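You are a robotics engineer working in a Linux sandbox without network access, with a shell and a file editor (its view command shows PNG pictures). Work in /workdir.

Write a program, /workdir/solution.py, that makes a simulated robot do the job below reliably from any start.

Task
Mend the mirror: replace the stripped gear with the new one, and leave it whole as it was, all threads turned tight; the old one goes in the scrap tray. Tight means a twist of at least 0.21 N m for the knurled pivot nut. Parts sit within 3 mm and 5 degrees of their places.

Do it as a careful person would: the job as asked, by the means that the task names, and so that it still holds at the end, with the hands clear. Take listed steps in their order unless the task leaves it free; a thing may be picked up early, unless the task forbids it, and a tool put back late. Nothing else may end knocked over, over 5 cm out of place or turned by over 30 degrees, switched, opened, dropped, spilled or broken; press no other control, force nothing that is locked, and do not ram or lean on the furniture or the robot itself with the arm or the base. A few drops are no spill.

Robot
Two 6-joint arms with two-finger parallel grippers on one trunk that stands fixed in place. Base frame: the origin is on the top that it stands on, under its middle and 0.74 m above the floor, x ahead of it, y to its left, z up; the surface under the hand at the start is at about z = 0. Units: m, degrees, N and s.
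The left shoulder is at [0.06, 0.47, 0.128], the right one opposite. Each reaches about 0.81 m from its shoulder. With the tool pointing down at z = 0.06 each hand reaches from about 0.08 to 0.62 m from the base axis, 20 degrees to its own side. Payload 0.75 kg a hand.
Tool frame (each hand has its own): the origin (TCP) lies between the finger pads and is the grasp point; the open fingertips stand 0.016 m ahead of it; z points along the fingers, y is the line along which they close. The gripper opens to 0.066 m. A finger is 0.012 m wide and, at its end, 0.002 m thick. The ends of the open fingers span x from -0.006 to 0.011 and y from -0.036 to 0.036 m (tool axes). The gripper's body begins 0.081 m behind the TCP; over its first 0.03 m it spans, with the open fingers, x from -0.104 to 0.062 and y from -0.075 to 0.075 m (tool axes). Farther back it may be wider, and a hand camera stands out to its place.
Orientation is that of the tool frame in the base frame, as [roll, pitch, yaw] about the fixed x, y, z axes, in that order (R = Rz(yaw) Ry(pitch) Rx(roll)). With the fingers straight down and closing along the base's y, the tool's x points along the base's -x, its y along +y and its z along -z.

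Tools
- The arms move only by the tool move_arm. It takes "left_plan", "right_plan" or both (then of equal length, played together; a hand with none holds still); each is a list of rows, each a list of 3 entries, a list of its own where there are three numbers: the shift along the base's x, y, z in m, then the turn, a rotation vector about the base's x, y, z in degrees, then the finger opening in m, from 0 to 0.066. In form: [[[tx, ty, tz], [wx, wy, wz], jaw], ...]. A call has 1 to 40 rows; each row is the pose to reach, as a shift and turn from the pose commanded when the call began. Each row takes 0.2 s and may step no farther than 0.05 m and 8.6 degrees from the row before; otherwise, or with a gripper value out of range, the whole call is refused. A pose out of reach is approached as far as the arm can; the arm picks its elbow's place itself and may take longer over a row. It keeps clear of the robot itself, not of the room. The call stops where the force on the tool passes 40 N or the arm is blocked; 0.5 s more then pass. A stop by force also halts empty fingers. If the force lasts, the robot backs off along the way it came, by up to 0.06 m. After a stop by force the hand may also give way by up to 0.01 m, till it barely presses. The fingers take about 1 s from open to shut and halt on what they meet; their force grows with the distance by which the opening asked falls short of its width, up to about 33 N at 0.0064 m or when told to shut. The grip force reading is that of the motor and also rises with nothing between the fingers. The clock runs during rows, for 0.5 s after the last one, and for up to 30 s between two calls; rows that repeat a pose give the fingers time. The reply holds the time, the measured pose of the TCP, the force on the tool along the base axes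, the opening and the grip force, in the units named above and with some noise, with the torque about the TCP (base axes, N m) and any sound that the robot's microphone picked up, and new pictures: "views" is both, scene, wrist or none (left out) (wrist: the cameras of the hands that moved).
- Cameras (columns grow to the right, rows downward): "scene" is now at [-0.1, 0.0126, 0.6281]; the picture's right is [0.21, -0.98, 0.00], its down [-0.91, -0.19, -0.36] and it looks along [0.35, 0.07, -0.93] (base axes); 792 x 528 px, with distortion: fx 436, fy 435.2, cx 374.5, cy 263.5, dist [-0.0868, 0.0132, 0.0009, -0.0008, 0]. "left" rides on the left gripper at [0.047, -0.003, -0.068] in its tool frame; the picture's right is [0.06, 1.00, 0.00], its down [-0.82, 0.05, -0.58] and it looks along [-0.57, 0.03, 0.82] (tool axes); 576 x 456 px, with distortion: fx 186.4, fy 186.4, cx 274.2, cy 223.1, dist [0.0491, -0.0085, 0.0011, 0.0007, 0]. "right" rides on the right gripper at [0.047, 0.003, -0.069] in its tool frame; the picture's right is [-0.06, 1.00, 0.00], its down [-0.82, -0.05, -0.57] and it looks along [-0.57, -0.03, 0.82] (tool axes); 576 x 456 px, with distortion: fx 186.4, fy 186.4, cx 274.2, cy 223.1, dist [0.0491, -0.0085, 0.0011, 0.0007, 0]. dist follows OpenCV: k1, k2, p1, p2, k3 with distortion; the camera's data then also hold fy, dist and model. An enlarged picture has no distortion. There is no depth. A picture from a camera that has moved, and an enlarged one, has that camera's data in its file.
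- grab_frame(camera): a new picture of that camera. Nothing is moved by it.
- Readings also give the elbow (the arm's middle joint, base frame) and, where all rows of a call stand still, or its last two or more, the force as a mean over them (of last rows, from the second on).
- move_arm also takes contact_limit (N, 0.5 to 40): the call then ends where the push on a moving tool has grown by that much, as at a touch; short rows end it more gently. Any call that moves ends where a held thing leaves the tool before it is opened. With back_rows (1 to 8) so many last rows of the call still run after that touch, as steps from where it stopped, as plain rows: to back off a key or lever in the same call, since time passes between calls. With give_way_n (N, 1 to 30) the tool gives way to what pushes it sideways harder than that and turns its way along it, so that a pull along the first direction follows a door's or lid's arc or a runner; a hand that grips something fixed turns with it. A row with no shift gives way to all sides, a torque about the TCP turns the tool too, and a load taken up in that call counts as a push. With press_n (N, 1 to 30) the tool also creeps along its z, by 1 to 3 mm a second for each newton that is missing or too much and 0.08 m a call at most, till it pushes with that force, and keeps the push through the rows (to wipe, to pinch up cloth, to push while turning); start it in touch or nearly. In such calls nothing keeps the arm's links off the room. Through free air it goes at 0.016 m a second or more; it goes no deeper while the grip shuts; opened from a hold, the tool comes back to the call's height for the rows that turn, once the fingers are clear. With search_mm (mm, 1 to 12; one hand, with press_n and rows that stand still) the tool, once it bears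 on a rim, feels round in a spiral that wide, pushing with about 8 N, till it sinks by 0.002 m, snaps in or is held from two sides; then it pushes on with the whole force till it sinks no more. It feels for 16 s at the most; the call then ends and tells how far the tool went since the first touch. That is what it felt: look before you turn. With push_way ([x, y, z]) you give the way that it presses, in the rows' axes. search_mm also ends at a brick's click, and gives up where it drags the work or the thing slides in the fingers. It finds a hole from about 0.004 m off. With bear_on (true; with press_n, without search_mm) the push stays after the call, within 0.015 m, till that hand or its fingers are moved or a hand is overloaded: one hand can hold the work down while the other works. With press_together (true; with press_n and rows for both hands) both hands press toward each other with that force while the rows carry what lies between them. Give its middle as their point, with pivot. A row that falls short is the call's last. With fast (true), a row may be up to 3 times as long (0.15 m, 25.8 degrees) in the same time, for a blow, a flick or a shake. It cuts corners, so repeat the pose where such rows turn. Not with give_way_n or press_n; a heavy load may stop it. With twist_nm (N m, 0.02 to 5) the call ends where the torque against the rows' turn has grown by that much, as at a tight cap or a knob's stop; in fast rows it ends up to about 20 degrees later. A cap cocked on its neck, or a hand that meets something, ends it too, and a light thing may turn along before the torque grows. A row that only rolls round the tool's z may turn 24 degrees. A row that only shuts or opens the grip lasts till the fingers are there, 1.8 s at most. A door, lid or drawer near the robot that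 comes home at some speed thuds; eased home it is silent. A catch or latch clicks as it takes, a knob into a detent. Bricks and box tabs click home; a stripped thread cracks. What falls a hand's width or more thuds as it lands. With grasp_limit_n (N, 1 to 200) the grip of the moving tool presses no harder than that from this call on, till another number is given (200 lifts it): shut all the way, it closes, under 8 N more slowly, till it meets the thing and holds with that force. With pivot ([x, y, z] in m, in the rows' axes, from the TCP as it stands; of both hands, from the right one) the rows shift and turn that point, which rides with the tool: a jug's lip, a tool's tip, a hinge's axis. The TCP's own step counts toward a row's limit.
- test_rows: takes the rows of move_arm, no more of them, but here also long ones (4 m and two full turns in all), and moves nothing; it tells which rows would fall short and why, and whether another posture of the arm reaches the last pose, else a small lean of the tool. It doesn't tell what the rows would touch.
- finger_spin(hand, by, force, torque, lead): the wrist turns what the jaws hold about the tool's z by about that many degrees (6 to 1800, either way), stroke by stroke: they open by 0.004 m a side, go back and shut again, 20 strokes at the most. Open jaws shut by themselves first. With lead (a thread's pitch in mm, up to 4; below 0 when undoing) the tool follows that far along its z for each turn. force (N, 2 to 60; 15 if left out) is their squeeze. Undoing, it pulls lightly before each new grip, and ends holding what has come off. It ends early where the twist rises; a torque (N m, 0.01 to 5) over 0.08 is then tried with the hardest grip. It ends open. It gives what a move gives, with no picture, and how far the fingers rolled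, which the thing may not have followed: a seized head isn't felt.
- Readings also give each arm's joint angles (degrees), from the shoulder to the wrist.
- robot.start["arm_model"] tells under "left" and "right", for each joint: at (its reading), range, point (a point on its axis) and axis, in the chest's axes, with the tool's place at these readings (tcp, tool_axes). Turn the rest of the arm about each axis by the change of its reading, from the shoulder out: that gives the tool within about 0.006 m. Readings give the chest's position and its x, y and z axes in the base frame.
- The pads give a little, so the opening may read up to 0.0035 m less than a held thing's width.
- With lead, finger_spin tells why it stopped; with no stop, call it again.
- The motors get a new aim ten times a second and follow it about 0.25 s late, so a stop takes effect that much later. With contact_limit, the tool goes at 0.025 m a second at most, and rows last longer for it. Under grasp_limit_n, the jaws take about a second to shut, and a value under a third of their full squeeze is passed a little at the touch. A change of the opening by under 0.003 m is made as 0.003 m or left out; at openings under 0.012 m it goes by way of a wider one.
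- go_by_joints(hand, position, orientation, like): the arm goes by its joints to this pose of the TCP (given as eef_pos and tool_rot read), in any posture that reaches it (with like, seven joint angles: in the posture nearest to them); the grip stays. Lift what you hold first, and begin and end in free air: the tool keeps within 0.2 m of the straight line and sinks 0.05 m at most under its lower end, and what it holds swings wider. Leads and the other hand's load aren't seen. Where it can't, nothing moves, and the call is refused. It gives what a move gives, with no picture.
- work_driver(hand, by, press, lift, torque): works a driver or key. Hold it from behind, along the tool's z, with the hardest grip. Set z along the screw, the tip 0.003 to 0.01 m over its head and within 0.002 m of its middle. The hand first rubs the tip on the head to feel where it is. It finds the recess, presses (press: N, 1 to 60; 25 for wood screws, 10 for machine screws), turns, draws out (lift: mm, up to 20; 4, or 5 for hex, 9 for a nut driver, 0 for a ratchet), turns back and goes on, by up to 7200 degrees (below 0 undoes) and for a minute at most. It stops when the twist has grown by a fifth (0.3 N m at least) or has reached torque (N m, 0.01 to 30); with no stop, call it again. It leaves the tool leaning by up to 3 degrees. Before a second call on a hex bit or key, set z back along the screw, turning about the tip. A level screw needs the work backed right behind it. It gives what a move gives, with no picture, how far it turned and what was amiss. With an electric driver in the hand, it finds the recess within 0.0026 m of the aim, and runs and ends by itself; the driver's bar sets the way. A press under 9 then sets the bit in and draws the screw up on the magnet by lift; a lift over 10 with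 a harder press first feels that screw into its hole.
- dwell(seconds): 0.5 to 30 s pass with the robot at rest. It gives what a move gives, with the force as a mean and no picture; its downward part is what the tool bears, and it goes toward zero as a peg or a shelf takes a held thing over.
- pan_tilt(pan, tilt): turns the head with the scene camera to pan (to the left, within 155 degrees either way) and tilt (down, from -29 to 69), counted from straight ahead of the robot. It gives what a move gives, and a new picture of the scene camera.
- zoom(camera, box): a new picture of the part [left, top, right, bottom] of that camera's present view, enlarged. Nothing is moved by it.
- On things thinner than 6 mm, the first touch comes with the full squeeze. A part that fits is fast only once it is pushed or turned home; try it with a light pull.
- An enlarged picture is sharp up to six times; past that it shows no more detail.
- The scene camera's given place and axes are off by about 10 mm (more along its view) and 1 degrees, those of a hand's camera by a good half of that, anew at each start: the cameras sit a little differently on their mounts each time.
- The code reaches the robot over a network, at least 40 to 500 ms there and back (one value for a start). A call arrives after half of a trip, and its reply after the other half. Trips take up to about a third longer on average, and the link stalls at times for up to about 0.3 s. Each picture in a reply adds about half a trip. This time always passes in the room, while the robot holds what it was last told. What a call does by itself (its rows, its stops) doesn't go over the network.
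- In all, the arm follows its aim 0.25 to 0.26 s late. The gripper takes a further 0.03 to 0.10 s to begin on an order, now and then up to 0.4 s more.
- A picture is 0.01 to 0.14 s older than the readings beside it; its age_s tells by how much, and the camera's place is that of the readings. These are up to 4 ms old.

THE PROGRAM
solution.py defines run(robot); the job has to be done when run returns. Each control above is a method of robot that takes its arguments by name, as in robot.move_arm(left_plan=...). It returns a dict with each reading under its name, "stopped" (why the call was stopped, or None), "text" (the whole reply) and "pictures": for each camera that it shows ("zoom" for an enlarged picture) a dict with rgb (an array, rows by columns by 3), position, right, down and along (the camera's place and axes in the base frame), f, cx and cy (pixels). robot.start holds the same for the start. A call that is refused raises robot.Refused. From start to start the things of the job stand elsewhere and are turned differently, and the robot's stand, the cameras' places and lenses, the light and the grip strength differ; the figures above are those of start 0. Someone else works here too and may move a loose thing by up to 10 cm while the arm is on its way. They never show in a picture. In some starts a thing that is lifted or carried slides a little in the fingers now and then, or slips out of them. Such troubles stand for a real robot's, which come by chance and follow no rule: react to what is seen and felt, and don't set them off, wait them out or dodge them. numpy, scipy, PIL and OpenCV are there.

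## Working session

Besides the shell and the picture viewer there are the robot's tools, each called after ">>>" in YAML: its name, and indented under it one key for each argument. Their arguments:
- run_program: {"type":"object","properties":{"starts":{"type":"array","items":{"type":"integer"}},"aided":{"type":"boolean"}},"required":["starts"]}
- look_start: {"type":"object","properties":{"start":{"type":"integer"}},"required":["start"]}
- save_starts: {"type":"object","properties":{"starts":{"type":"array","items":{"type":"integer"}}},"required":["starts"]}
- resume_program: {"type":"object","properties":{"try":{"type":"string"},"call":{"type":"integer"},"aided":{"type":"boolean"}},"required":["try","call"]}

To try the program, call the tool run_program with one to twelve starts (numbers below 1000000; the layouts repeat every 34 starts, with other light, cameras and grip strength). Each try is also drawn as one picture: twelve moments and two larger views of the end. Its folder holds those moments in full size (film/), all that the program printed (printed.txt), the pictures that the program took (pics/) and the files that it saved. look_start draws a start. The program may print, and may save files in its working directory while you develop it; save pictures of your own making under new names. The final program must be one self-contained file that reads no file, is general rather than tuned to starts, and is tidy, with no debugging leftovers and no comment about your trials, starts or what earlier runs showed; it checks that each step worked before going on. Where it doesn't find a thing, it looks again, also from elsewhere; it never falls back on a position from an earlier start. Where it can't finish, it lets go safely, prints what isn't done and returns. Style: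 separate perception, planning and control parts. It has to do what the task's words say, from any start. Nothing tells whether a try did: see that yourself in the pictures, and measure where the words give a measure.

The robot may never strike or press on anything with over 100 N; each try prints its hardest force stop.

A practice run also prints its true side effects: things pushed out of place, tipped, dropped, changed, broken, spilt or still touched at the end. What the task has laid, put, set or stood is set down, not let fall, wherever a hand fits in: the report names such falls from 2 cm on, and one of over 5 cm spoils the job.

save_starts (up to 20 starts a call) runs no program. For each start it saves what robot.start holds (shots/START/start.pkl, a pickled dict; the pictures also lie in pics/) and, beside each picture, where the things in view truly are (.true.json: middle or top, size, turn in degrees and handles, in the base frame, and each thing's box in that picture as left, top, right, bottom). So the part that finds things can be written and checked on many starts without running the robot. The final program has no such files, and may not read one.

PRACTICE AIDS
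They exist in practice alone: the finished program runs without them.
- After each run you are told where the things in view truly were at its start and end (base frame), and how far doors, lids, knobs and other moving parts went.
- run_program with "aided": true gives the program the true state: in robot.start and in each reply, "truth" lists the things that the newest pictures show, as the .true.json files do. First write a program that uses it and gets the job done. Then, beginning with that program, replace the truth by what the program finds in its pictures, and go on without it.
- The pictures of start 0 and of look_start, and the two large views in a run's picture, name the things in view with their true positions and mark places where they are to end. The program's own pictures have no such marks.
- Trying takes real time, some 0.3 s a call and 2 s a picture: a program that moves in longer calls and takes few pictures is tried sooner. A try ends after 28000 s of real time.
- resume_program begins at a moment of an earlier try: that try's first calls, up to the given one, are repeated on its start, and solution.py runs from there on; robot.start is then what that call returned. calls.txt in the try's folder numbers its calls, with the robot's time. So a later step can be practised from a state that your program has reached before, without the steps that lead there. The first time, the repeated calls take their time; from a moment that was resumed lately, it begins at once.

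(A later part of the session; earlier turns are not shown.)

```bash
cd /workdir && cat src/d1_paths.py src/d2_plans.py
```

```text
# ======================================================================================
# Planning
# ======================================================================================

def straight_path(chain, start, goal):
    """Joint angles along the straight way from one tool pose to another."""
    step = difference(goal, start)
    count = 2 + int(length(step[3:]) / 0.01 + length(step[:3]) / (5 * DEG))
    return np.array([chain.joints(nudged(start, share * step)) for share in np.linspace(0, 1, count)])


def swing_path(chain, start, goal, detour):
    """Joint angles from one tool pose to another, swinging round the shoulder, and aside by a detour's angle.

    The height changes in the middle part of the way.
    """
    def polar(tool):
        joints = chain.joints(tool)
        out = tool[:3, 3] - chain.shoulder
        bearing = np.arctan2(out[1], out[0])
        roll = bearing - joints[0] + joints[5]
        lean = turn_vector(about_z(-bearing) @ tool[:3, :3] @ about_z(-roll) @ about_y(-np.pi))
        return np.r_[bearing, np.hypot(*out[:2]), tool[2, 3], roll, lean]

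    def tool_at(bearing, radius, height, roll, *lean):
        position = chain.shoulder * [1, 1, 0] + about_z(bearing) @ [radius, 0, height]
        return pose(position, about_z(bearing) @ turn(lean) @ about_y(np.pi) @ about_z(roll))

    first, last = polar(start), polar(goal)
    count = 2 + int(max(abs(last - first) / [3 * DEG, 0.015, 0.006, 10 * DEG, 0.1, 0.1, 0.1]) + abs(detour) / DEG)
    way, shares = np.linspace(first, last, count), np.linspace(0, 1, count)
    way[:, 0] += detour * np.sin(np.pi * shares)
    way[:, 2] = np.interp(shares, [0.35, 0.75] if first[2] > last[2] else [0.25, 0.65], [first[2], last[2]])
    return np.array([chain.joints(tool_at(*between)) for between in way])


def paced(chain, path, pace):
    """Joint angles row by row along a path, within the steps allowed, easing in and out."""
    tools = [chain.tool(joints) for joints in path]
    steps = np.array([difference(after, before) for before, after in zip(tools, tools[1:])])
    rolls_only = np.ptp(path[:, :5], axis=0).max() < 1e-6
    effort = np.maximum(np.linalg.norm(steps[:, 3:], axis=1) / pace,
                        np.linalg.norm(steps[:, :3], axis=1) / ((22 if rolls_only else 6.5) * DEG))
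    effort = np.r_[0, np.cumsum(effort + 1e-9)]
    ease = [0.3, 0.65] if effort[-1] > 2 and pace > 0.01 else []
    speeds = np.array(ease + [1.0] * int(np.ceil(effort[-1] - 2 * sum(ease))) + ease[::-1])
    marks = np.r_[0, np.cumsum(speeds)] / speeds.sum() * effort[-1]
    return np.stack([np.interp(marks, effort, angles) for angles in path.T], 1)


def space_over(half_width, height):
    return grid([-half_width, half_width], [-half_width, half_width], [0.0, height])


def zoom_box(shot, points):
    """The part of a view that holds the points, in the view's own proportions."""
    pixels = np.clip(shot.project(points), 0, shot.size)
    low, high = pixels.min(0), pixels.max(0)
    size = shot.size * np.clip(((high - low) / shot.size).max(), 0.2, 0.9)
    corner = np.clip((low + high - size) / 2, 0, shot.size - size)
    return [int(value) for value in np.r_[corner, corner + size]]


class Bench:
    """What is known of the bench: the mirror, the tray, other things, and where the parts are."""

    def __init__(self):
        self.mirror = None
        self.tray = None
        self.clutter = []
        self.edge = None
        self.table = np.zeros(len(WORK_AREA), int)
        self.mounted = [OLD_GEAR, RING, SPRING, NUT, COVER]
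        self.lying = {}
        self.last_seen = {}
        self.shunned = []

    def lose(self, part):
        """Note that a part is no longer known to be where it was."""
        if part in self.lying:
            self.last_seen[part] = self.lying.pop(part)
        if part in self.mounted:
            self.mounted.remove(part)
            self.last_seen[part] = self.mirror @ part.mounted

    def find(self, part, frame):
        """Note where a part lies. The cover looks the same when turned by half; it is taken to have turned least."""
        if part is COVER and part in self.last_seen:
            frame = min(frame, frame @ upright([0, 0, 0], np.pi),
                        key=lambda option: length(difference(option, self.last_seen[part])[:3]))
        self.lying[part] = frame

    def note_table(self, seen):
        """Take in where a view shows the table to be bare; at and beyond its edge, no place is."""
        self.table = np.where(seen == 0, self.table, seen)
        if self.edge is not None:
            self.table[place(inverse(self.edge), WORK_AREA)[:, 0] > -0.032] = -1

    def over_drive(self, frame):
        return length((frame - self.mirror)[:2, 3]) < 0.06

    def free_spots(self):
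        """Places that lie among those seen to be bare table, and where nothing unknown showed."""
        bare = WORK_AREA[self.table > 0, :2]
        if len(bare) < 50:
            raise Trouble("too little of the table is to be seen")
        free = (self.table >= 0) & (Delaunay(bare).find_simplex(WORK_AREA[:, :2], tol=1e-6) >= 0)
        for spot in self.shunned:
            free &= np.linalg.norm(WORK_AREA - spot, axis=1) > 0.05
        return WORK_AREA[free]

    def in_tray(self, frame):
        if self.tray is None:
            return False
        return bool(np.all(abs(place(inverse(self.tray), frame[:3, 3])) < TRAY.half - [0.012, 0.012, 0.0]))

    def spot_under(self, point):
        """The place on the table, the tray's floor or the mirror that lies under a point."""
        floors = [PLATE.moved(self.mirror)]
        if COVER in self.mounted:
            floors.append(COVER.body.moved(self.mirror @ COVER.mounted))
        if self.tray is not None:
            floors.append(TRAY_BOTTOM.moved(self.tray))
        under = [floor.top for floor in floors if np.all(abs(place(inverse(floor.frame), point)) < floor.half + UP)]
        return np.r_[point[:2], max(under, default=0.0)]

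    def standing(self, part, frame):
        """The pose at which a part that is let go at this one comes to rest."""
        return part.resting(self.spot_under(place(frame, part.middle)), squared(frame))

    def obstacles(self, taken=None, ignored=None):
        """The solids to keep clear of. With a part to be taken, that and all below it is left out."""
        solids = [*ROBOT_BODY, *self.clutter]
        solids += [solid.moved(self.mirror) for solid in MIRROR_BODY]
        solids += [part.body.moved(self.mirror @ part.mounted) for part in self.mounted if part is not taken]
        solids += [part.body.moved(frame) for part, frame in self.lying.items() if part not in (taken, ignored)]
        if self.tray is not None:
            solids += [wall.moved(self.tray) for wall in TRAY_WALLS]
        floor = taken.heights(self.lying[taken])[0] if taken in self.lying else 0.0
        return [solid for solid in solids if floor < 0.006 or solid.top > floor + 0.008]


AMPLE_ROOM = 0.03


def clearances(chain, postures, shape, solids):
    """Room round the arm, and round the shape at its tool, in each posture; -1 where it is out of range."""
    elbows, wrists, tools = map(np.array, zip(*map(chain.links, postures)))
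    hand = shape @ tools[:, :3, :3].transpose(0, 2, 1) + tools[:, None, :3, 3]
    share = np.linspace(0, 1, 8)[:, None]
    arm = np.concatenate([elbows[:, None] + share * (wrists - elbows)[:, None],
                          wrists[:, None] + share[::3] * 0.08 * tools[:, None, :3, 2]], 1)
    room = np.minimum(AMPLE_ROOM, hand[:, shape[:, 2] < -0.055, 2].min(1))
    for solid in solids:
        room = np.minimum(room, solid.distance(arm).min(1) - ARM_RADIUS)
        near = solid.distance(tools[:, :3, 3]) < 0.22
        if near.any():
            room[near] = np.minimum(room[near], solid.distance(hand[near]).min(1))
    peaks = np.vstack([np.c_[solid.core, np.full(len(solid.core), solid.bevel)] for solid in solids])
    peaks = peaks[peaks[:, 2] > 0.02]
    in_tool = (peaks[:, :3] - tools[:, None, :3, 3]) @ tools[:, :3, :3]
    for block in HAND_BODY:
        room = np.minimum(room, (block.distance(in_tool) - peaks[:, 3]).min(1))
    return np.where([chain.allows(joints) for joints in postures], room, -1.0)


def lifted(chain, tool, height, reach=1.0):
    """The tool raised to a height, and drawn in toward the shoulder as far as the arm needs."""
    tool = raised(tool, max(0.0, height - tool[2, 3]))
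    wrist = tool[:3, 3] - chain.HAND * tool[:3, 2] - chain.shoulder
    out = np.hypot(*wrist[:2])
    most = min(reach, np.sqrt(max(0.01, 0.595**2 - wrist[2] ** 2)))
    return shifted(tool, wrist * [1, 1, 0] * min(0.0, most / out - 1))


def plan_view(chain, position, heading, shape, solids):
    """A pose with the fingers down, at or near a position, that the arm reaches with room to spare."""
    across = np.arange(-0.06, 0.061, 0.02)
    for shift in sorted(grid(across, across, np.arange(0.0, 0.13, 0.02)), key=lambda step: length(step * [2, 2, 1])):
        tool = lifted(chain, hanging(position + shift, heading), position[2] + shift[2])
        if clearances(chain, [chain.joints(tool)], shape, solids)[0] > 0.025:
            return tool
    raise Trouble("there is no room for the hand to look from")


def plan_side_view(chain, mirror):
    """The nearest place over the table beside the mirror's head that the arm on that side reaches."""
    aside = 0.13 * np.sign(mirror[:2, 1] @ mirror[:2, 3])
    places = place(mirror, grid(np.arange(0.0, 0.5, 0.02), [aside], [0.28]))
    return places[np.argmax(np.linalg.norm((places - chain.shoulder)[:, :2], axis=1) < 0.47)]


def route(chain, start, goal, shape, solids, lowest):
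    """The lowest and straightest way from one tool pose to another that keeps well clear of things."""
    best = (-np.inf, None)
    detours = np.array([0, 10, -10, 20, -20]) * DEG
    heights = [height for height in (0.07, 0.10, 0.13, 0.16, 0.19, 0.22, 0.26, 0.32, 0.38) if height >= lowest]
    for detour, height, reach in product(detours, heights, (1.0, 0.33)):
        first, last = lifted(chain, start, height, reach), lifted(chain, goal, height, reach)
        path = np.vstack([straight_path(chain, start, first), swing_path(chain, first, last, detour),
                          straight_path(chain, last, goal)])
        room = clearances(chain, path, shape, solids)
        way = np.array([chain.tool(joints)[:3, 3] for joints in path])
        wanted = np.minimum(*(room[end] + 0.2 * np.linalg.norm(way - way[end], axis=1) for end in (0, -1)))
        spare = (room - np.minimum(wanted, 0.025)).min() - 0.01 * abs(detour)
        if spare > -0.003 - 0.01 * abs(detour) and room[-1] > 0:
            return path
        if room.min() > min(0.004, room[0] - 0.001, max(0.001, room[-1]) - 0.001) and spare > best[0]:
            best = (spare, path)
    if best[1] is None:
        raise Trouble("there is no clear way for the arm")
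    return best[1]


def tool_on(part, heading, lean=0.0, off_centre=0.0):
    """The tool's pose, in a part's frame, when it grips the part."""
    pinch = 0.004
    axes = about_z(heading) @ about_y(lean) @ np.diag([1.0, -1.0, -1.0])
    off_axis = off_centre + (0.0 if part is NUT else 0.002)
    return pose([0, 0, part.grip_height + pinch], axes) @ pose([-off_axis, 0, pinch - TIP_AHEAD])


@dataclass
class Choice:
    """A tool pose with the room that the arm has in it and on the way down to it."""
    tool: np.ndarray
    room: float
    merit: float


LEAST_ROOM, FAIR_ROOM, GOOD_ROOM = 0.004, 0.008, 0.015
UPRIGHT_ONLY = (0.0,)
ANY_LEAN = np.array([0, -8, 8, -16, 16, -24, 24, -30, 30]) * DEG
HEADINGS = np.arange(-180, 180, 15) * DEG


@dataclass(frozen=True, eq=False)
class Manner:
    """The freedom that a hand has in taking an upright part."""
    headings: np.ndarray
    leans: np.ndarray
    off_centre: tuple = (0.0,)


SQUARELY = Manner(HEADINGS, UPRIGHT_ONLY)
LEANING = Manner(HEADINGS, ANY_LEAN)
ANYHOW = Manner(np.arange(-180, 180, 5) * DEG, ANY_LEAN, (0.0, 0.005, -0.005))


def ranked(choices):
    return sorted(choices, key=lambda choice: -choice.merit)


def rank_tools(chain, tools, shape, solids, drawbacks=0.0):
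    """Several poses for the same purpose, the roomiest and least awkward first."""
    tools = np.array(tools)
    postures = np.array([chain.joints(tool) for tool in tools])
    room = clearances(chain, postures, shape, solids)
    for rise in (0.03, 0.06, 0.10, 0.15):
        open_ = np.flatnonzero(room > 0)
        if len(open_):
            above = [chain.joints(lifted(chain, tools[k], tools[k, 2, 3] + rise)) for k in open_]
            room[open_] = np.minimum(room[open_], clearances(chain, above, shape, solids))
    stretched = np.maximum(0.0, 50 * DEG - postures[:, 2])
    leans = np.array([tilt_of(tool) for tool in tools])
    awkward = 0.012 * leans + 0.0015 * postures[:, 5] ** 2 + 0.015 * stretched + drawbacks
    merits = np.where(room < LEAST_ROOM, room - 1 - 0.1 * awkward, np.sqrt(abs(room) * AMPLE_ROOM) - awkward)
    return ranked(map(Choice, tools, room, merits))


def turning_grasps(cover):
    """Tool poses at a cover that has fallen over, from which it can be turned a quarter toward upright.

    On its broad side it is too wide for the fingers, so they pinch an end wall through the opening.
    """
    def tool_at(position, way, camera_side):
        closing = camera_side * unit(np.cross(way, UP))
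        return pose(position, np.c_[np.cross(closing, way), closing, way])

    along, top, leans = cover[:3, 0], cover[:3, 2], np.array([38, 45, 52]) * DEG
    if plumb_axis(cover)[0] == 1:
        tips = [cover[:3, 3] + 0.012 * top - 0.012 * UP + side * 0.042 * along for side in (-1, 1)]
        ways = [np.sin(lean) * top - np.cos(lean) * UP for lean in leans + 3 * DEG]
        return [tool_at(tip - TIP_AHEAD * way, way, side) for tip, way, side in product(tips, ways, (-1, 1))]
    next_ups = [top] if plumb_axis(cover)[0] == 0 else [along, -along]
    ways = [-np.sin(lean) * next_up - np.cos(lean) * UP for next_up in next_ups for lean in leans]
    return [tool_at(place(cover, COVER.middle) - 0.014 * way, way, side) for way, side in product(ways, (-1, 1))]


def run_up(part, frame, tool):
    """The tool's own shift to where it comes down, to go on along its axis from there to a grasp."""
    return pose([0, 0, -0.035 if part.is_pinched(inverse(tool) @ frame) else 0.0])


def plan_grasps(chain, part, frame, solids, manner=SQUARELY):
    """Ways to take a part at this pose. Upright, the cover is taken the way it goes back on."""
    if is_upright(frame):
        headings = manner.headings if part is not COVER else [np.pi] if manner is SQUARELY else [0.0, np.pi]
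        tools = [frame @ tool_on(part, *way) for way in product(headings, manner.leans, manner.off_centre)]
    elif manner is SQUARELY:
        return []
    elif part is COVER:
        tools = turning_grasps(frame)
    else:
        tools = [end @ tool_on(part, np.arctan2(end[2, 1], end[2, 0]) + swivel, lean * DEG * np.cos(swivel))
                 for end in (frame, frame @ part.flip) for lean in (55, 65) for swivel in (0.0, np.pi)]
    shape = hand_points(part.opening, 2 * part.radius)
    if part.is_pinched(inverse(tools[0]) @ frame):
        shape = np.vstack([shape, place(run_up(part, frame, tools[0]), shape)])
    return rank_tools(chain, tools, shape, solids)


def find_blocker(bench, chain, part):
    """A loose part that leaves the hand too little room at another one, or None."""
    def room(ignored):
        return plan_grasps(chain, part, bench.lying[part], bench.obstacles(part, ignored), LEANING)[0].room

    present = room(None)
    if present < FAIR_ROOM:
        blocker = max((other for other in bench.lying if other is not part), key=room, default=None)
        if room(blocker) > max(present + 0.002, LEAST_ROOM):
            return blocker
    return None


def loaded_shape(part, grip, gap):
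    return np.vstack([hand_points(gap), place(grip, part.points)])


def plan_releases(chain, part, grip, position, solids, tips=UPRIGHT_ONLY):
    """Ways to stand a held part at a position, as near upright as the grip allows; tipped, it lands on its edge."""
    stance = next((axes for axes in part.stances if axes[2] @ grip[2, :3] < -0.3), np.eye(3))
    held = part.resting(np.zeros(3), stance) @ inverse(grip)
    held = upright([0, 0, 0], -heading_of(held)) @ held
    tools = [pose(position + part.radius * abs(np.sin(tip)) * UP, about_z(heading) @ about_y(tip)) @ held
             for tip in tips for heading in HEADINGS]
    drawbacks = np.repeat(0.02 * np.abs(tips), len(HEADINGS))
    return rank_tools(chain, tools, loaded_shape(part, grip, part.parting), solids, drawbacks)


def parking_spots(bench, part, chains):
    """Places for a part on the table, best first: in easy reach, with room all round, and not at the table's edge."""
    spots = bench.free_spots()
    apart = np.min([solid.distance(spots + 0.01 * UP) for solid in bench.obstacles()], 0) - part.body.half[0]
    crowding = np.maximum(0, 0.045 - apart)
    for other, frame in bench.lying.items():
        wanted = 0.15 if COVER in (part, other) else 0.10
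        crowding = np.maximum(crowding, wanted - np.linalg.norm(spots - frame[:3, 3] * [1, 1, 0], axis=1))
    to_edge = np.linalg.norm(spots[:, None] - WORK_AREA[bench.table < 0], axis=2).min(1, initial=1.0)
    to_head = HEAD.moved(bench.mirror).distance(spots + 0.1 * UP)
    reaches = [np.linalg.norm((spots - chain.shoulder)[:, :2], axis=1) for chain in chains]
    costs = (np.linalg.norm(spots - bench.mirror[:3, 3], axis=1) + 6 * crowding
             + 4 * np.maximum(0, 0.08 - to_edge) + 3 * np.maximum(0, 0.13 - to_head)
             + sum(np.maximum(0, reach - 0.3) + 2 * np.maximum(0, reach - 0.52) for reach in reaches))
    usable = np.flatnonzero((apart > 0.015) & (np.maximum(*reaches) < 0.70))
    return spots[usable[np.argsort(costs[usable])]]


def plan_parking(bench, chain, part, grip, taker=None, manner=SQUARELY):
    """Where to stand a held part on the table, so that the arm or another one can take it again."""
    solids = [solid.grown(0.012) if solid in ROBOT_BODY else solid for solid in bench.obstacles()]
    spots, best = parking_spots(bench, part, (chain, taker or chain))[:80], None
    for tips in (UPRIGHT_ONLY, ANY_LEAN) if taker is not None and part is not COVER else (UPRIGHT_ONLY,):
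        for spot in spots:
            choice = plan_releases(chain, part, grip, spot, solids, tips)[0]
            if taker is not None and choice.room > LEAST_ROOM:
                frame = bench.standing(part, choice.tool @ grip)
                taken = plan_grasps(taker, part, frame, solids, manner if is_upright(frame) else LEANING)[0]
                choice = Choice(choice.tool, min(choice.room, taken.room), min(choice.merit, taken.merit))
            if best is None or choice.merit > best.merit + 0.002:
                best = choice
            if best.merit > 0.024:
                break
        if best is not None and best.room > GOOD_ROOM:
            break
    if best is None:
        raise Trouble(f"there is no room on the table for the {part.name}")
    return best


def plan_handover_on_cover(bench, chain, part, grip, taker):
    """How to stand a held part on the mounted cover, for another arm to take it from there."""
    top = COVER.seat + COVER.height
    solids, choices = [solid for solid in bench.obstacles() if solid.top > top + 0.008], []
    for along in (0.0, 0.009, 0.018):
        spot = bench.spot_under(place(bench.mirror @ COVER.mounted, [along, 0, 0]))
        given = plan_releases(chain, part, grip, spot, solids)[0]
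        taken = plan_grasps(taker, part, upright(spot), solids, LEANING)[0]
        choices.append(Choice(given.tool, min(given.room, taken.room), min(given.merit, taken.merit) - 0.1 * along))
    return ranked(choices)[0]


def plan_scrapping(bench, chain, part, grip):
    """Ways to lay a held part in the tray: level and in the middle, where there is room for that."""
    spots = place(bench.tray, grid(np.linspace(-0.033, 0.033, 7), np.linspace(-0.018, 0.018, 5), [TRAY_FLOOR]))
    solids = bench.obstacles()
    return ranked(choice for spot in spots for choice in plan_releases(chain, part, grip, spot, solids, ANY_LEAN))


def plan_strokes(chain, tool, solids):
    """The widest range of roll angles, up to a good half turn, that the hand can sweep at a pose."""
    rolls = np.arange(-160, 161, 10) * DEG
    postures = np.tile(chain.joints(tool), (len(rolls), 1))
    postures[:, 5] = rolls
    room = clearances(chain, postures, hand_points(WIDE_OPEN), solids)
    for free in (room > 0.012, room > LEAST_ROOM):
        low = high = int(abs(rolls - chain.joints(tool)[5]).argmin())
        for _ in range(len(rolls)):
            low -= int(high - low < 22 and low > 0 and free[low - 1])
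            high += int(high - low < 22 and high < len(rolls) - 1 and free[high + 1])
        if high - low >= 5:
            return rolls[low], rolls[high]
    raise Trouble("there is no room to turn the nut")
```

```bash
cd /workdir && cat src/f2_porter.py src/f3_fitter.py
```

```text
class Porter:
    """Moves parts about on the table."""

    def __init__(self, bench, lookout):
        self.bench, self.lookout = bench, lookout

    def set_down(self, hand, tool):
        """Stand the load where it is at this pose of the tool, and draw the hand away."""
        part = hand.load
        hand.line_to(raised(tool, 0.022))
        hand.settle(raised(tool, 0.012), 0.002, 1)
        height = hand.feel_down(raised(tool, -0.024)) - 0.024
        note("rest", part.name, height)
        if not -0.018 < height < 0.010:
            self.bench.shunned.append(tool[:3, 3] * [1, 1, 0])
            raise Trouble(f"the {part.name} found no flat place to stand on")
        hand.relax()
        self.bench.lying[part] = self.bench.standing(part, hand.let_go(part.parting))
        hand.rise(part.height + 0.015)

    def choose_parking(self, hand, taker, manner, or_anywhere):
        """The tool's pose at which to let go of the load; a spot that the arm cannot get to is shunned."""
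        bench, part = self.bench, hand.load
        plan = partial(plan_parking, bench, hand.chain, part, hand.grip)
        for _ in range(4):
            choice = plan(taker and taker.chain, manner)
            if choice.room < GOOD_ROOM and or_anywhere:
                choice = plan()
            elif choice.room < GOOD_ROOM and part is OLD_GEAR and taker and COVER in bench.mounted:
                on_cover = plan_handover_on_cover(bench, hand.chain, part, hand.grip, taker.chain)
                choice = max(choice, on_cover, key=lambda option: option.room)
            if choice.room <= LEAST_ROOM:
                break
            if hand.first_in_reach([choice], LEAST_ROOM, 0.04) is not None:
                return choice.tool
            bench.shunned.append(choice.tool[:3, 3] * [1, 1, 0])
        raise Trouble(f"there is no room on the table for the {part.name}")

    def park(self, hand, taker=None, manner=SQUARELY, or_anywhere=False):
        """Stand the load on bare table, where this hand or another can take it again."""
        self.lookout.look_round()
        tool = self.choose_parking(hand, taker, manner, or_anywhere)
        frame = tool @ hand.grip
        hand.travel(raised(tool, 0.04))
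        hand.see_load()
        self.set_down(hand, frame @ inverse(hand.grip))

    def choose_grasp(self, part, ways):
        """The first of these ways, each a hand, its manner and the room wanted, to give a grasp of a part."""
        bench = self.bench
        for hand, manner, least_room in ways:
            hand.jaw = part.opening
            grasps = plan_grasps(hand.chain, part, bench.lying[part], bench.obstacles(part), manner)
            tool = hand.first_in_reach([grasp for grasp in grasps if not hand.was_balked_at(grasp.tool)], least_room)
            if tool is not None:
                return hand, manner, tool
        bench.lose(part)
        raise Trouble(f"no hand can get at the {part.name}")

    def aim_at(self, hand, part, tool, within):
        """Look at a part that the hand is on its way to; returns the tool's pose for it as it lies now."""
        bench, known = self.bench, self.bench.lying[part]
        fit = find_part(hand.see(known, part.body.half[0] + within, part.height), part, known, within)
        note("find", part.name, fit, known)
        if fit.support < 0.58 * part.likeness:
            bench.lose(part)
            raise Trouble(f"the {part.name} is not where it was")
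        bench.lying[part], change = fit.frame, difference(fit.frame, known)
        if is_upright(known) and part is not COVER:
            tool = shifted(tool, change[3:])
        elif length(change[:3]) < 30 * DEG:
            tool = fit.frame @ inverse(known) @ tool
        else:
            raise Trouble(f"the {part.name} lies another way round")
        if hand.room_at(tool, part) < 0.001:
            raise Trouble(f"the hand has no room at the {part.name}")
        return tool

    def pick_up(self, hand, part, tool):
        """Take a part from where it lies, looking at it twice on the way down to a pose of the tool."""
        bench, back = self.bench, run_up(part, self.bench.lying[part], tool)
        self.lookout.calibrate(hand, at_post=False)
        hand.jaw = part.opening
        hand.travel(lifted(hand.chain, tool @ back, tool[2, 3] + 0.09))
        for within in (0.025, 0.008):
            tool = self.aim_at(hand, part, tool, within)
            bottom, top = part.heights(bench.lying[part])
            hand.approach(raised(tool @ back, top + TIP_AHEAD + 0.012 - (tool @ back)[2, 3]), tool, 0.02)
        if back[2, 3]:
            hand.approach(tool @ back, tool)
        if hand.room_at(tool, part) < FAIR_ROOM and not back[2, 3]:
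            hand.approach_by_feel(tool)
        else:
            hand.approach(tool, tool)
            hand.come_to(tool)
        frame = bench.lying[part]
        bench.lose(part)
        hand.close_on(part, frame if part is COVER or frame[:3, 2] @ tool[:3, 2] < 0 else frame @ part.flip)
        hand.rise(POST_TOP + 0.02 - bottom if bench.over_drive(frame) and bottom < POST_TOP else 0.025)
        hand.see_load()

    def take(self, hand, part, manner, enough_room=FAIR_ROOM):
        """Pick a part up in the way wanted, or else in any way; returns the hand that has it, and whether as wanted."""
        ways = [(hand, manner, enough_room)]
        for room in (FAIR_ROOM, LEAST_ROOM, 0.001):
            ways += [(hand, manner, room), (hand, LEANING, room), (hand.partner, LEANING, room), (hand, ANYHOW, room)]
        carrier, its_manner, tool = self.choose_grasp(part, ways)
        self.pick_up(carrier, part, tool)
        return carrier, carrier is hand and its_manner is manner

    def fetch(self, hand, part, manner=SQUARELY):
        """Get a part into this hand. Where it cannot be taken as it lies, things are first moved or turned over."""
        bench = self.bench
        if hand.partner.load is not None:
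            self.park(hand.partner, hand, manner)
        blocker = find_blocker(bench, hand.chain, part)
        if blocker is not None:
            self.park(self.take(hand, blocker, LEANING)[0], hand)
        if part is COVER and plumb_axis(bench.lying[part])[0] != 2:
            self.lookout.view_end_of_cover(hand)
        for enough_room in (FAIR_ROOM, *[LEAST_ROOM] * 4):
            frame = bench.lying[part]
            carrier, as_wanted = self.take(hand, part, manner, enough_room)
            if as_wanted:
                return
            if is_upright(frame):
                bench.shunned.append(frame[:3, 3])
            self.park(carrier, hand, manner)
        raise Trouble(f"the {part.name} cannot be got into the {hand.name} hand")

    def tool_over_tray(self, hand):
        tool = hand.first_in_reach(plan_scrapping(self.bench, hand.chain, hand.load, hand.grip), 0.001)
        if tool is None:
            raise Trouble("there is no room for the hand over the tray")
        return tool

    def lay_in_tray(self, hand):
        """Lay the load in the tray, which is looked at again from right above, and see that it lies there."""
        bench, part = self.bench, hand.load
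        self.lookout.look_round()
        for _ in range(4):
            if bench.tray is None:
                break
            expected, tool = bench.tray, self.tool_over_tray(hand)
            hand.travel(lifted(hand.chain, tool, 0.12))
            if not self.lookout.note_tray(hand.look(past_load=True)):
                bench.tray = None
                hand.rest()
                self.lookout.look_round()
            elif length((bench.tray - expected)[:3, 3]) < 0.025:
                hand.see_load()
                tool = self.tool_over_tray(hand)
                hand.travel(raised(tool, 0.05))
                self.set_down(hand, tool)
                return self.check_in_tray(hand, part)
        raise Trouble("the scrap tray is not to be found")

    def check_in_tray(self, hand, part):
        bench = self.bench
        hand.rise(0.07)
        self.lookout.note_tray(hand.look())
        bench.lose(part)
        guess = bench.last_seen[part]
        fit = find_part(hand.see(guess, part.radius + 0.025, part.height), part, guess, 0.025)
        note("in tray", fit, guess)
        if fit.support < 0.58 * part.likeness or not bench.in_tray(fit.frame):
            raise Trouble(f"the {part.name} is not to be seen in the tray")


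class Fitter:
    """Works at the post with one hand."""

    PITCH = 0.00175
    NUT_FREE = 0.127
    NUT_OPENING = 0.042
    LIGHT_GRIP = 18
    AIMED_TWIST, LEAST_TWIST = 0.30, 0.235
    HOPS = [np.zeros(3)] + [about_z(angle) @ [0.002, 0, 0] for angle in np.array([0, 180, 60, 240, 120, 300]) * DEG]

    def __init__(self, hand, bench, lookout):
        self.hand, self.bench, self.lookout = hand, bench, lookout

    def frame_at(self, part, height):
        """A part's pose at a height on the post."""
        return self.bench.mirror @ raised(part.mounted, height - part.seat)

    @property
    def load_height(self):
        return (inverse(self.bench.mirror) @ self.hand.pose @ self.hand.grip)[2, 3]

    def sight(self, part):
        """Look down on the post with open fingers; returns the height at which the part shows on it, or None."""
        self.hand.jaw = part.opening
        return height_on_post(self.lookout.sight_post(self.hand)[-1], self.bench.mirror, part)

    # ---- Taking parts off

    def take_off(self, part):
        hand, bench = self.hand, self.bench
        height = self.sight(part) or part.seat
        frame = self.frame_at(part, height)
        tool = frame @ tool_on(part, np.pi)
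        hand.line_to(raised(tool, part.height - part.grip_height + 0.006), 0.015)
        hand.line_to(tool, 0.01)
        hand.come_to(tool)
        try:
            hand.close_on(part, frame)
        except Trouble:
            bench.lose(part)
            raise
        if part is NUT:
            self.unscrew(height, may_be_loose=NUT in bench.last_seen or height > NUT.seat)
        hand.rise(POST_TOP + 0.014 - self.load_height, 0.008)
        if self.load_height < POST_TOP:
            raise Trouble(f"the {part.name} sticks on the post")
        bench.mounted.remove(part)
        hand.see_load()

    def regrip_nut(self, roll, height, force):
        """Let go of the nut, turn the hand to a roll angle, and take the nut again."""
        hand, frame = self.hand, self.frame_at(NUT, height)
        if hand.load is not None:
            hand.let_go(self.NUT_OPENING)
        hand.roll_to(roll)
        hand.settle(frame @ tool_on(NUT, heading_of(inverse(frame) @ hand.pose)))
        hand.close_on(NUT, frame, force)

    def nut_comes_up(self):
        """Whether the held nut follows a light pull."""
        hand, start = self.hand, self.hand.pose
        hand.line_to(raised(start, 0.006), 0.003, free=False)
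        risen = hand.pose[2, 3] - start[2, 3]
        note("pull", risen, hand.push)
        if risen < 0.0035:
            hand.relax()
        return risen >= 0.0035

    def unscrew(self, height, may_be_loose):
        """Turn the held nut back, stroke by stroke, until it can be lifted."""
        hand = self.hand
        if may_be_loose and self.nut_comes_up():
            return
        low, high = plan_strokes(hand.chain, hand.pose, self.bench.obstacles(NUT))
        for _ in range(int(12 * 2 * np.pi / (high - low))):
            self.regrip_nut(high, height, hand.FULL_GRIP)
            hand.roll_to(low)
            if hand.twist > -0.22:
                height = min(self.NUT_FREE, height + (high - low) / (2 * np.pi) * self.PITCH)
            hand.grip = inverse(hand.pose) @ self.frame_at(NUT, height)
            note("stroke", height, hand.twist, quiet=True)
            if (may_be_loose or height > self.NUT_FREE - 0.002) and self.nut_comes_up():
                return
        raise Trouble("the nut does not come off")

    # ---- Putting parts on

    def tool_for(self, height):
        """The tool's pose that has its load on the post at a height."""
        part, held = self.hand.load, inverse(self.hand.grip)
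        heading = 0.0 if part is COVER else np.pi - heading_of(held)
        return self.frame_at(part, height) @ upright([0, 0, 0], heading) @ held

    def holds_squarely(self):
        """Whether the load sits in the fingers well enough to be put on."""
        part, held = self.hand.load, inverse(self.hand.grip)
        miss = difference(held, tool_on(part, heading_of(held)))
        slack = 1.0 if part is NUT else 2.0
        note("square", miss)
        centred = length(miss[3:5]) < 0.002 * slack and -0.0025 < miss[5] < 0.003 * slack
        return centred and tilt_of(held) < 4 * DEG * slack

    def bring_over_post(self):
        hand = self.hand
        if self.holds_squarely():
            hand.travel(self.tool_for(POST_TOP + 0.014))
            hand.see_load()
        if not self.holds_squarely():
            raise Trouble(f"the {hand.load.name} sits askew in the fingers")

    def feed_down(self, start, end):
        """Lower the load over the post to a height, trying to the sides where it is held up."""
        hand, height = self.hand, start
        for hop in self.HOPS:
            above = shifted(self.tool_for(height), hop)
            hand.line_to(above, 0.012)
            hand.settle(above, 0.0005, 4)
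            hand.feel_down(shifted(self.tool_for(end - 0.010), hop), hand.FIRM)
            note("fed", round(1e3 * (self.load_height - end), 1), hand.push, difference(hand.pose, self.tool_for(self.load_height)))
            if self.load_height < end + 0.0035:
                return
            height = self.load_height + 0.004
        raise Trouble(f"the {hand.load.name} does not go down the post")

    def put_on(self, part):
        hand, heard = self.hand, len(self.hand.link.sounds)
        if part is NUT:
            self.feed_down(POST_TOP + 0.004, self.NUT_FREE)
            self.screw_on()
        else:
            self.feed_down(0.078 if part is COVER else POST_TOP + 0.004, part.seat)
            hand.relax()
            self.bench.mounted.append(part)
        hand.let_go()
        self.withdraw(part)
        if self.sight(part) != part.seat:
            raise Trouble(f"the {part.name} is not down on its seat")
        if part is COVER and "snap" not in hand.link.sounds[heard:]:
            self.press_cover()

    def withdraw(self, part):
        """Draw the open fingers up along the post, clear of a part on it."""
        hand = self.hand
        clear = self.frame_at(part, max(POST_TOP, part.seat + part.height) + 0.012)
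        hand.line_to(clear @ tool_on(NUT, heading_of(inverse(clear) @ hand.pose)), 0.015)

    def screw_on(self):
        """Start the nut under a light push, run it down with a light grip, and tighten it.

        On the seated nut the light grip slips: the twist rises, or the hand strays from the post.
        """
        hand = self.hand
        low, high = plan_strokes(hand.chain, hand.pose, self.bench.obstacles())
        hand.roll_to(high)
        self.bench.mounted.append(NUT)
        height, idle = self.NUT_FREE, [0.04] * 3
        hand.relax()
        while height > NUT.seat - 3 * self.PITCH:
            self.regrip_nut(low, max(height, NUT.seat), self.LIGHT_GRIP)
            centred = hand.pose
            steps = 1 if height > NUT.seat + 2 * self.PITCH else int(np.ceil((high - low) / (44 * DEG)))
            for _ in range(steps):
                hand.roll_by((high - low) / steps)
                height -= (high - low) / steps / (2 * np.pi) * self.PITCH
                note("run", height, hand.twist, length((hand.pose - centred)[:2, 3]))
                if hand.twist > np.median(idle) + 0.09 or length((hand.pose - centred)[:2, 3]) > 0.003:
                    if self.tighten(low, max(height, NUT.seat), np.median(idle)):
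                        return
                    break
                idle.append(hand.twist)
        raise Trouble("the nut does not get tight")

    def tighten(self, roll, height, idle):
        """Turn the nut on in small steps with the full grip; returns whether it took the twist that makes it tight."""
        hand, peak, held = self.hand, 0.0, 0.0
        self.regrip_nut(roll, height, hand.FULL_GRIP)
        for step in range(16):
            hand.roll_by(2 * DEG)
            peak = max(peak, hand.twist - idle)
            if hand.twist - idle > self.LEAST_TWIST:
                held = max(held, hand.steady_twist() - idle)
            note("tighten", hand.twist - idle, held, float(idle))
            if held > self.AIMED_TWIST or (step > 2 and peak < 0.1):
                break
        return held > self.LEAST_TWIST

    def press_cover(self):
        """Press on the cover with the fingertips until it snaps home."""
        hand, heard = self.hand, len(self.hand.link.sounds)
        hand.jaw = 0.016
        for along in (0.004, 0.028, -0.020):
            top = self.frame_at(COVER, COVER.seat) @ hanging([along, 0, COVER.height + TIP_AHEAD], np.pi)
            hand.line_to(raised(top, 0.008))
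            for depth in np.arange(0.0, 0.024, 0.002):
                hand.lower_to(raised(top, -depth))
                if "snap" in hand.link.sounds[heard:] or hand.push > 32:
                    break
            note("pressed", float(depth), hand.push)
            hand.line_to(raised(top, 0.008), 0.006)
            if "snap" in hand.link.sounds[heard:] and self.sight(COVER) == COVER.seat:
                return
        raise Trouble("the cover does not snap home")
```

```bash
cd /workdir && cat src/e1_arm.py src/e2_hand.py; ls; ls runs 2>/dev/null | tail -5; cat dev/show.py | head -30
```

```text
# ======================================================================================
# Control
# ======================================================================================

class Link:
    """The robot's controls, with the newest readings and the sounds that came back from them."""

    def __init__(self, robot):
        self.robot = robot
        self.readings = dict(robot.start)
        self.sounds = ""

    def call(self, control, **arguments):
        try:
            reply = getattr(self.robot, control)(**arguments)
        except self.robot.Refused as refusal:
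            raise Trouble(f"{control} was refused: {refusal}") from refusal
        self.readings.update(reply)
        self.sounds += str(reply.get("heard") or "")
        return reply


class Arm:
    """One arm with its gripper and camera. Poses and joint angles here are the true ones.

    The motors read each joint off by an offset, which pictures of the mirror reveal. Each
    joint also rests off its aim by a sag, and trails it by its friction while it moves.
    """

    FRICTION = np.array([0.15, 0.60, 0.38, 0.16, 0.18, 0.13]) * DEG
    STILL = np.array([0.03, 0.05, 0.04, 0.06, 0.05, 0.15]) * DEG
    MOST_ROWS = 40

    def __init__(self, link, name):
        self.link, self.name = link, name
        self.chain = Kinematics(1 if name == "left" else -1)
        self.aim, self.anchored = self.read_pose, False
        self.jaw = WIDE_OPEN
        self.offsets = np.zeros(6)
        self.sag = np.zeros(6)
        self.lens = Shot(link.call("grab_frame", camera=name)["pictures"][name])
        self.given_mount = inverse(self.read_pose) @ self.lens.frame
        self.mount = self.given_mount

    # ---- Readings

    def reading(self, what):
        return np.array(self.link.readings[f"{self.name}_{what}"], float)

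    @property
    def read_pose(self):
        axes = Rotation.from_euler("xyz", self.reading("tool_rot"), degrees=True).as_matrix()
        return pose(self.reading("eef_pos"), axes)

    @property
    def joints(self):
        return self.chain.joints(self.read_pose) + self.offsets

    @property
    def pose(self):
        return self.chain.tool(self.joints)

    @property
    def gap(self):
        return float(self.reading("finger_gap"))

    @property
    def push(self):
        """The upward force on the tool; the joints' friction adds a few newtons to it."""
        return float(self.reading("contact_force")[2])

    @property
    def twist(self):
        """The torque on the tool about the vertical; it is above zero against tightening a nut."""
        return float(self.reading("ft_torque")[2])

    # ---- Pictures

    def look(self, points=None):
        """A shot from the hand's camera: the whole view, or enlarged around some points."""
        if points is None:
            picture = self.link.call("grab_frame", camera=self.name)["pictures"][self.name]
        else:
            self.lens.frame = self.pose @ self.mount
            picture = self.link.call("zoom", camera=self.name, box=zoom_box(self.lens, points))["pictures"]["zoom"]
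        shot = Shot(picture, self.pose @ self.mount)
        mask_fingers(shot, self.pose, self.gap)
        return shot

    def see_fingers(self):
        """Where the fingers truly are in the supposed tool frame, from shots at two openings."""
        shots, gaps = [], []
        for gap in (0.028, WIDE_OPEN):
            self.set_jaw(gap)
            shot = self.look(place(self.pose, grid([-0.022, 0.016], [-0.04, 0.04], [-0.005, TIP_AHEAD])))
            shot.frame, shot.free[:] = self.given_mount, True
            shots.append(shot)
            gaps.append(self.gap)
        return find_fingers(shots, gaps)

    def calibrate_camera(self):
        """Find how the camera sits on the hand; where the fingers show badly, try another background."""
        fits = [self.see_fingers()]
        for angle in np.array([45, -90, 135]) * DEG:
            if fits[-1].support > 0.85:
                break
            self.roll_by(angle)
            fits.append(self.see_fingers())
        best = max(fits, key=lambda fit: fit.support)
        note("fingers", self.name, [round(f.support, 2) for f in fits])
        if best.support < 0.6:
            raise Trouble(f"the {self.name} camera does not show the fingers")
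        self.mount = inverse(best.frame) @ self.given_mount

    # ---- Motion

    def plan_for(self, aims):
        """The rows that lead through aims given as read poses."""
        steps = [difference(aim, self.aim) for aim in aims]
        return {f"{self.name}_plan": [[step[3:].tolist(), (step[:3] / DEG).tolist(), self.jaw] for step in steps]}

    def send(self, aims, **options):
        """Play aims given as read poses; returns why the robot stopped, if it did."""
        for first in range(0, len(aims), self.MOST_ROWS):
            batch = aims[first:first + self.MOST_ROWS]
            reply = self.link.call("move_arm", **self.plan_for(batch), **options)
            stopped = reply["stopped"] or reply.get(f"{self.name} hand out of reach, approached as far as the arm can")
            self.aim = self.read_pose if stopped else batch[-1]
            if stopped:
                self.anchored = False
                return stopped
        return None

    def can_follow(self, path):
        """Ask the robot whether it would follow a path of joint angles to its end."""
        aims = [self.aim_for(path[index]) for index in np.linspace(0, len(path) - 1, self.MOST_ROWS).astype(int)]
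        return f"{self.name} hand would fall short" not in self.link.call("test_rows", **self.plan_for(aims))

    def aim_for(self, joints, moving=0):
        reach = np.hypot(*(self.chain.links(joints)[1] - self.chain.shoulder)[:2])
        weight = np.array([0, -2.1 * reach, -0.45, 0, 0, 0]) * DEG
        return self.chain.tool(joints - self.offsets + weight + self.sag + moving * self.FRICTION)

    def anchor(self):
        """Command the present pose outright, since rows count from a command that is not read back."""
        aim = self.aim_for(self.joints)
        angles = Rotation.from_matrix(aim[:3, :3]).as_euler("xyz", degrees=True)
        with suppress(Trouble):
            self.link.call("go_by_joints", hand=self.name, position=aim[:3, 3].tolist(),
                           orientation=angles.tolist(), like=self.reading("joint angles").tolist())
            self.aim, self.anchored = aim, True

    def follow(self, path, pace=0.035, free=True, **options):
        """Move along a path of joint angles, at most pace metres a row.

        In free air, what the joints then miss corrects their sag. Against something it is the push.
        """
        rows = paced(self.chain, path, pace)
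        aims, moving, turned_at = [], np.zeros(6), rows[0].copy()
        for joints in rows[1:]:
            gone = abs(joints - turned_at) > self.STILL
            moving = np.where(gone, np.sign(joints - turned_at), moving)
            turned_at = np.where(gone, joints, turned_at)
            aims.append(self.aim_for(joints, moving))
        if free:
            aims += [aims[-1], self.aim_for(rows[-1])]
        stopped = self.send(aims, **options)
        if free and not stopped:
            self.sag += np.clip(0.5 * (rows[-1] - self.joints) * abs(moving), -0.3 * DEG, 0.3 * DEG)
        return stopped

    def line_to(self, goal, pace=0.02, **options):
        return self.follow(straight_path(self.chain, self.pose, goal), pace, **options)

    def settle(self, goal, within=0.0008, tries=2):
        """Correct the pose until it is this near the goal sideways, and nearly so in height."""
        for _ in range(tries):
            miss = difference(goal, self.pose)
            if length(miss[3:5]) < within and abs(miss[5]) < 2 * within and length(miss[:3]) < 12 * within:
                return True
            if self.line_to(goal):
                break
        return False

    def come_to(self, goal):
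        """Settle at a goal, and go on trying where a sticking joint has jumped well past it."""
        if not self.settle(goal):
            self.settle(goal, 0.0014, 3)

    def roll_by(self, angle):
        """Turn about the tool's own axis, clockwise as seen from the wrist."""
        shares = np.linspace(0, 1, 2 + int(abs(angle) / (22 * DEG)))[1:]
        self.send([self.aim @ upright([0, 0, 0], share * angle) for share in shares])

    def roll_to(self, roll):
        """Turn about the tool's own axis to this angle of the last joint."""
        self.roll_by(roll - self.offsets[5] - self.chain.joints(self.aim)[5])

    def set_jaw(self, opening, **options):
        self.jaw = float(np.clip(opening, 0.0, WIDE_OPEN))
        return self.send([self.aim], **options)


class Hand(Arm):
    """An arm at work on the bench. grip is the pose of its load in the tool's frame."""

    FULL_GRIP = 200
    TOUCH, FIRM = 9.0, 16.0

    def __init__(self, link, name, bench):
        super().__init__(link, name)
        self.bench, self.partner = bench, None
        self.load, self.grip = None, None
        self.resting, self.calibrated = False, False
        self.balked = []

    @property
    def shape(self):
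        return hand_points(self.jaw) if self.load is None else loaded_shape(self.load, self.grip, self.gap)

    @property
    def hulls(self):
        """Sets of points that enclose the arm's links, the hand and its load."""
        elbow, wrist, tool = self.chain.links(self.joints)
        spine = [self.chain.shoulder, elbow, wrist, place(tool, [0, 0, -0.12])]
        return [rounded(ends, 0.06) for ends in zip(spine, spine[1:])] + [rounded(place(tool, self.shape), 0.012)]

    # ---- Moving

    def send(self, aims, **options):
        stopped = super().send(aims, **options)
        if self.load is not None and (not self.spans(self.load, self.grip) or "left the tool" in (stopped or "")):
            part = self.load
            self.bench.lose(part)
            self.bench.last_seen[part] = self.let_go()
            raise Trouble(f"the {part.name} slipped from the fingers")
        return stopped

    def way_to(self, goal):
        """A load is carried low; an empty hand stays over any part that may have been moved."""
        return route(self.chain, self.pose, goal, self.shape, self.bench.obstacles(), 0.07 if self.load else 0.13)

    def travel(self, goal, to_rest=False):
        """Go to a pose by a clear way, once the other arm is out of the way."""
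        if not to_rest:
            self.partner.rest()
        if not self.anchored:
            self.anchor()
        self.resting = False
        stopped = self.follow(self.way_to(goal))
        if stopped:
            raise Trouble(f"the {self.name} arm was stopped: {stopped}")
        self.resting = to_rest

    def first_in_reach(self, choices, least_room, approach=0.09):
        """The first of these tool poses that has room, and that the robot will go to beside its own body.

        The robot is asked about a way a little lower and nearer to the shoulder, since the aims overshoot.
        """
        body = [solid.grown(0.02) for solid in ROBOT_BODY]
        for choice in [choice for choice in choices if choice.room > least_room][:40]:
            above = lifted(self.chain, choice.tool, choice.tool[2, 3] + approach)
            overshoot = 0.003 * unit((self.chain.shoulder - above[:3, 3]) * [1, 1, 0]) - 0.004 * UP
            descent = straight_path(self.chain, shifted(above, overshoot), shifted(choice.tool, overshoot))
            with suppress(Trouble):
                way = self.way_to(above)
                if clearances(self.chain, descent, self.shape, body).min() >= AMPLE_ROOM:
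                    return choice.tool
                self.partner.rest()
                if self.can_follow(np.vstack([way, descent])):
                    return choice.tool
        return None

    def room_at(self, tool, part):
        """The room that the arm has at a grasp of a part, with the fingers open or shut on it."""
        shape = hand_points(part.opening, 2 * part.radius)
        return clearances(self.chain, [self.chain.joints(tool)], shape, self.bench.obstacles(part))[0]

    def balk(self, grasp):
        self.balked.append(grasp)
        raise Trouble(f"the {self.name} hand is held up on its way to a part")

    def was_balked_at(self, grasp):
        steps = [difference(grasp, other) for other in self.balked]
        return any(length(step[:3]) < 7 * DEG and length(step[3:]) < 0.012 for step in steps)

    def approach(self, goal, grasp, pace=0.008):
        """Go straight to a pose on the way to a grasp."""
        if self.line_to(goal, pace):
            self.balk(grasp)

    def approach_by_feel(self, grasp):
        """Go down to a grasp in a tight place; a touch near the end is as far as the hand goes."""
        self.come_to(raised(grasp, self.pose[2, 3] - grasp[2, 3]))
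        left = max(0.0, self.feel_down(grasp))
        if self.push < self.TOUCH:
            self.come_to(grasp)
        elif left < 0.006:
            self.come_to(raised(grasp, left + 0.001))
        else:
            self.balk(grasp)

    def go_to_view(self, position, heading):
        self.jaw = WIDE_OPEN
        self.travel(plan_view(self.chain, position, heading, self.shape, self.bench.obstacles()))

    def rest(self):
        if not self.resting:
            self.travel(hanging(self.chain.shoulder + [0.2, 0.0, 0.14], np.pi), to_rest=True)

    def rise(self, height, pace=0.012):
        self.line_to(lifted(self.chain, self.pose, self.pose[2, 3] + height), pace)

    def lower_to(self, goal):
        """Aim down at a pose; returns how far above it the tool stays."""
        self.line_to(goal, 0.006, free=False)
        return self.pose[2, 3] - goal[2, 3]

    def feel_down(self, goal, hardness=TOUCH):
        """Go down toward a pose in short steps until something bears the tool; returns the height left.

        Bearing shows as a rise of the push, and of the height by which the soft arm trails its aim.
        """
        left, strains = self.pose[2, 3] - goal[2, 3], [6.0]
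        for aim in np.linspace(left, 0.0, 2 + int(max(0.0, left) / 0.0026))[1:]:
            lag = self.lower_to(raised(goal, aim))
            strain = self.push + 1500 * lag
            note("feel", round(1e3 * aim, 1), round(1e3 * lag, 1), self.push, quiet=True)
            if strain > np.median(strains) + hardness:
                break
            strains.append(strain)
        return self.pose[2, 3] - goal[2, 3]

    def relax(self):
        """Stop pushing."""
        self.send([self.aim_for(self.joints)])

    def steady_twist(self, readings=4):
        twists = []
        for _ in range(readings):
            self.link.call("dwell", seconds=0.5)
            twists.append(self.twist)
        return float(np.mean(twists))

    # ---- Holding

    def spans(self, part, grip):
        return -0.0055 < self.gap - (COVER_WALL if part.is_pinched(grip) else 2 * part.radius) < 0.0012

    def close_on(self, part, frame, force=FULL_GRIP):
        """Shut the fingers on a part that stands at this pose."""
        self.set_jaw(0.0, grasp_limit_n=force)
        grip = inverse(self.pose) @ frame
        if not self.spans(part, grip):
            self.set_jaw(part.opening)
            raise Trouble(f"the fingers missed the {part.name}")
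        if not part.is_pinched(grip):
            grip[1, 3] -= place(grip, part.middle)[1]
        self.load, self.grip = part, grip

    def let_go(self, opening=None):
        """Open the fingers; returns the pose at which the load stays."""
        part, frame = self.load, self.pose @ self.grip
        self.load = None
        self.set_jaw(opening or part.opening)
        return frame

    # ---- Seeing

    def look(self, points=None, past_load=False):
        shot = super().look(points)
        if past_load and self.load is not None:
            shot.mask_out(place(self.pose @ self.grip, self.load.points))
        return shot

    def see(self, frame, half_width, height):
        """An enlarged shot of the space over a pose."""
        return self.look(place(frame, space_over(half_width, height)), past_load=True)

    def see_load(self):
        """Measure how the load sits in the fingers; returns whether it could be made out."""
        part = self.load
        shot = self.look(place(self.pose @ self.grip, 1.2 * part.points)).within(self.pose)
        fit = fit_held(shot, part, self.grip)
        note("load", part.name, fit, self.grip)
        if fit.support > 0.5:
            self.grip = fit.frame
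        return fit.support > 0.5

    def level_by(self, seen, known, doubt):
        """Work out the joints' offsets from a thing as just seen, whose pose is known but for some doubt."""
        read, in_tool = self.joints - self.offsets, inverse(self.pose) @ seen

        def misses(offsets):
            frame = self.chain.tool(read + offsets) @ in_tool
            return np.r_[difference(frame, known) / doubt, offsets / (1.2 * DEG)]

        self.offsets = least_squares(misses, self.offsets).x
        note("offsets", np.degrees(self.offsets).round(1).tolist())
        return self.pose @ in_tool
build.sh
dev
pics
runs
shots
solution.py
src
start0
038_start27
038_start30
038_start31
038_start32
038_start33
from ld import *
run=sys.argv[1]; LOG,NOTE=pickle.load(open(f'/workdir/runs/{run}/log.pkl','rb')); base=int(sys.argv[2]); rng=[tuple(map(int,a.split('-'))) for a in sys.argv[3:]]
aim={}; 
for i,(c,a,r,p) in enumerate(LOG):
    n=i+1+base
    if c!='move_arm' and c not in('finger_spin','dwell'): continue
    h='left' if 'left_plan' in a or a.get('hand')=='left' else 'right'
    if any(lo<=n<=hi for lo,hi in rng):
        rows=a.get(h+'_plan',[[[0]*3,[0]*3,0]]); last=rows[-1]
        print(n,'t%.1f'%r['clock'],len(rows),'d',(np.array(last[0])*1e3).round(1),np.round(last[1],1),'p',(np.array(r[h+'_eef_pos'])*1e3).round(1),'F',r[h+'_contact_force'],'T',r[h+'_ft_torque'][2],'g',r[h+'_finger_gap'],r[h+'_gripper_force'],'roll',r[h+'_joint angles'][-1],{k:v for k,v in a.items() if 'plan' not in k} or '',(r['stopped'] or '')[:40])
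```

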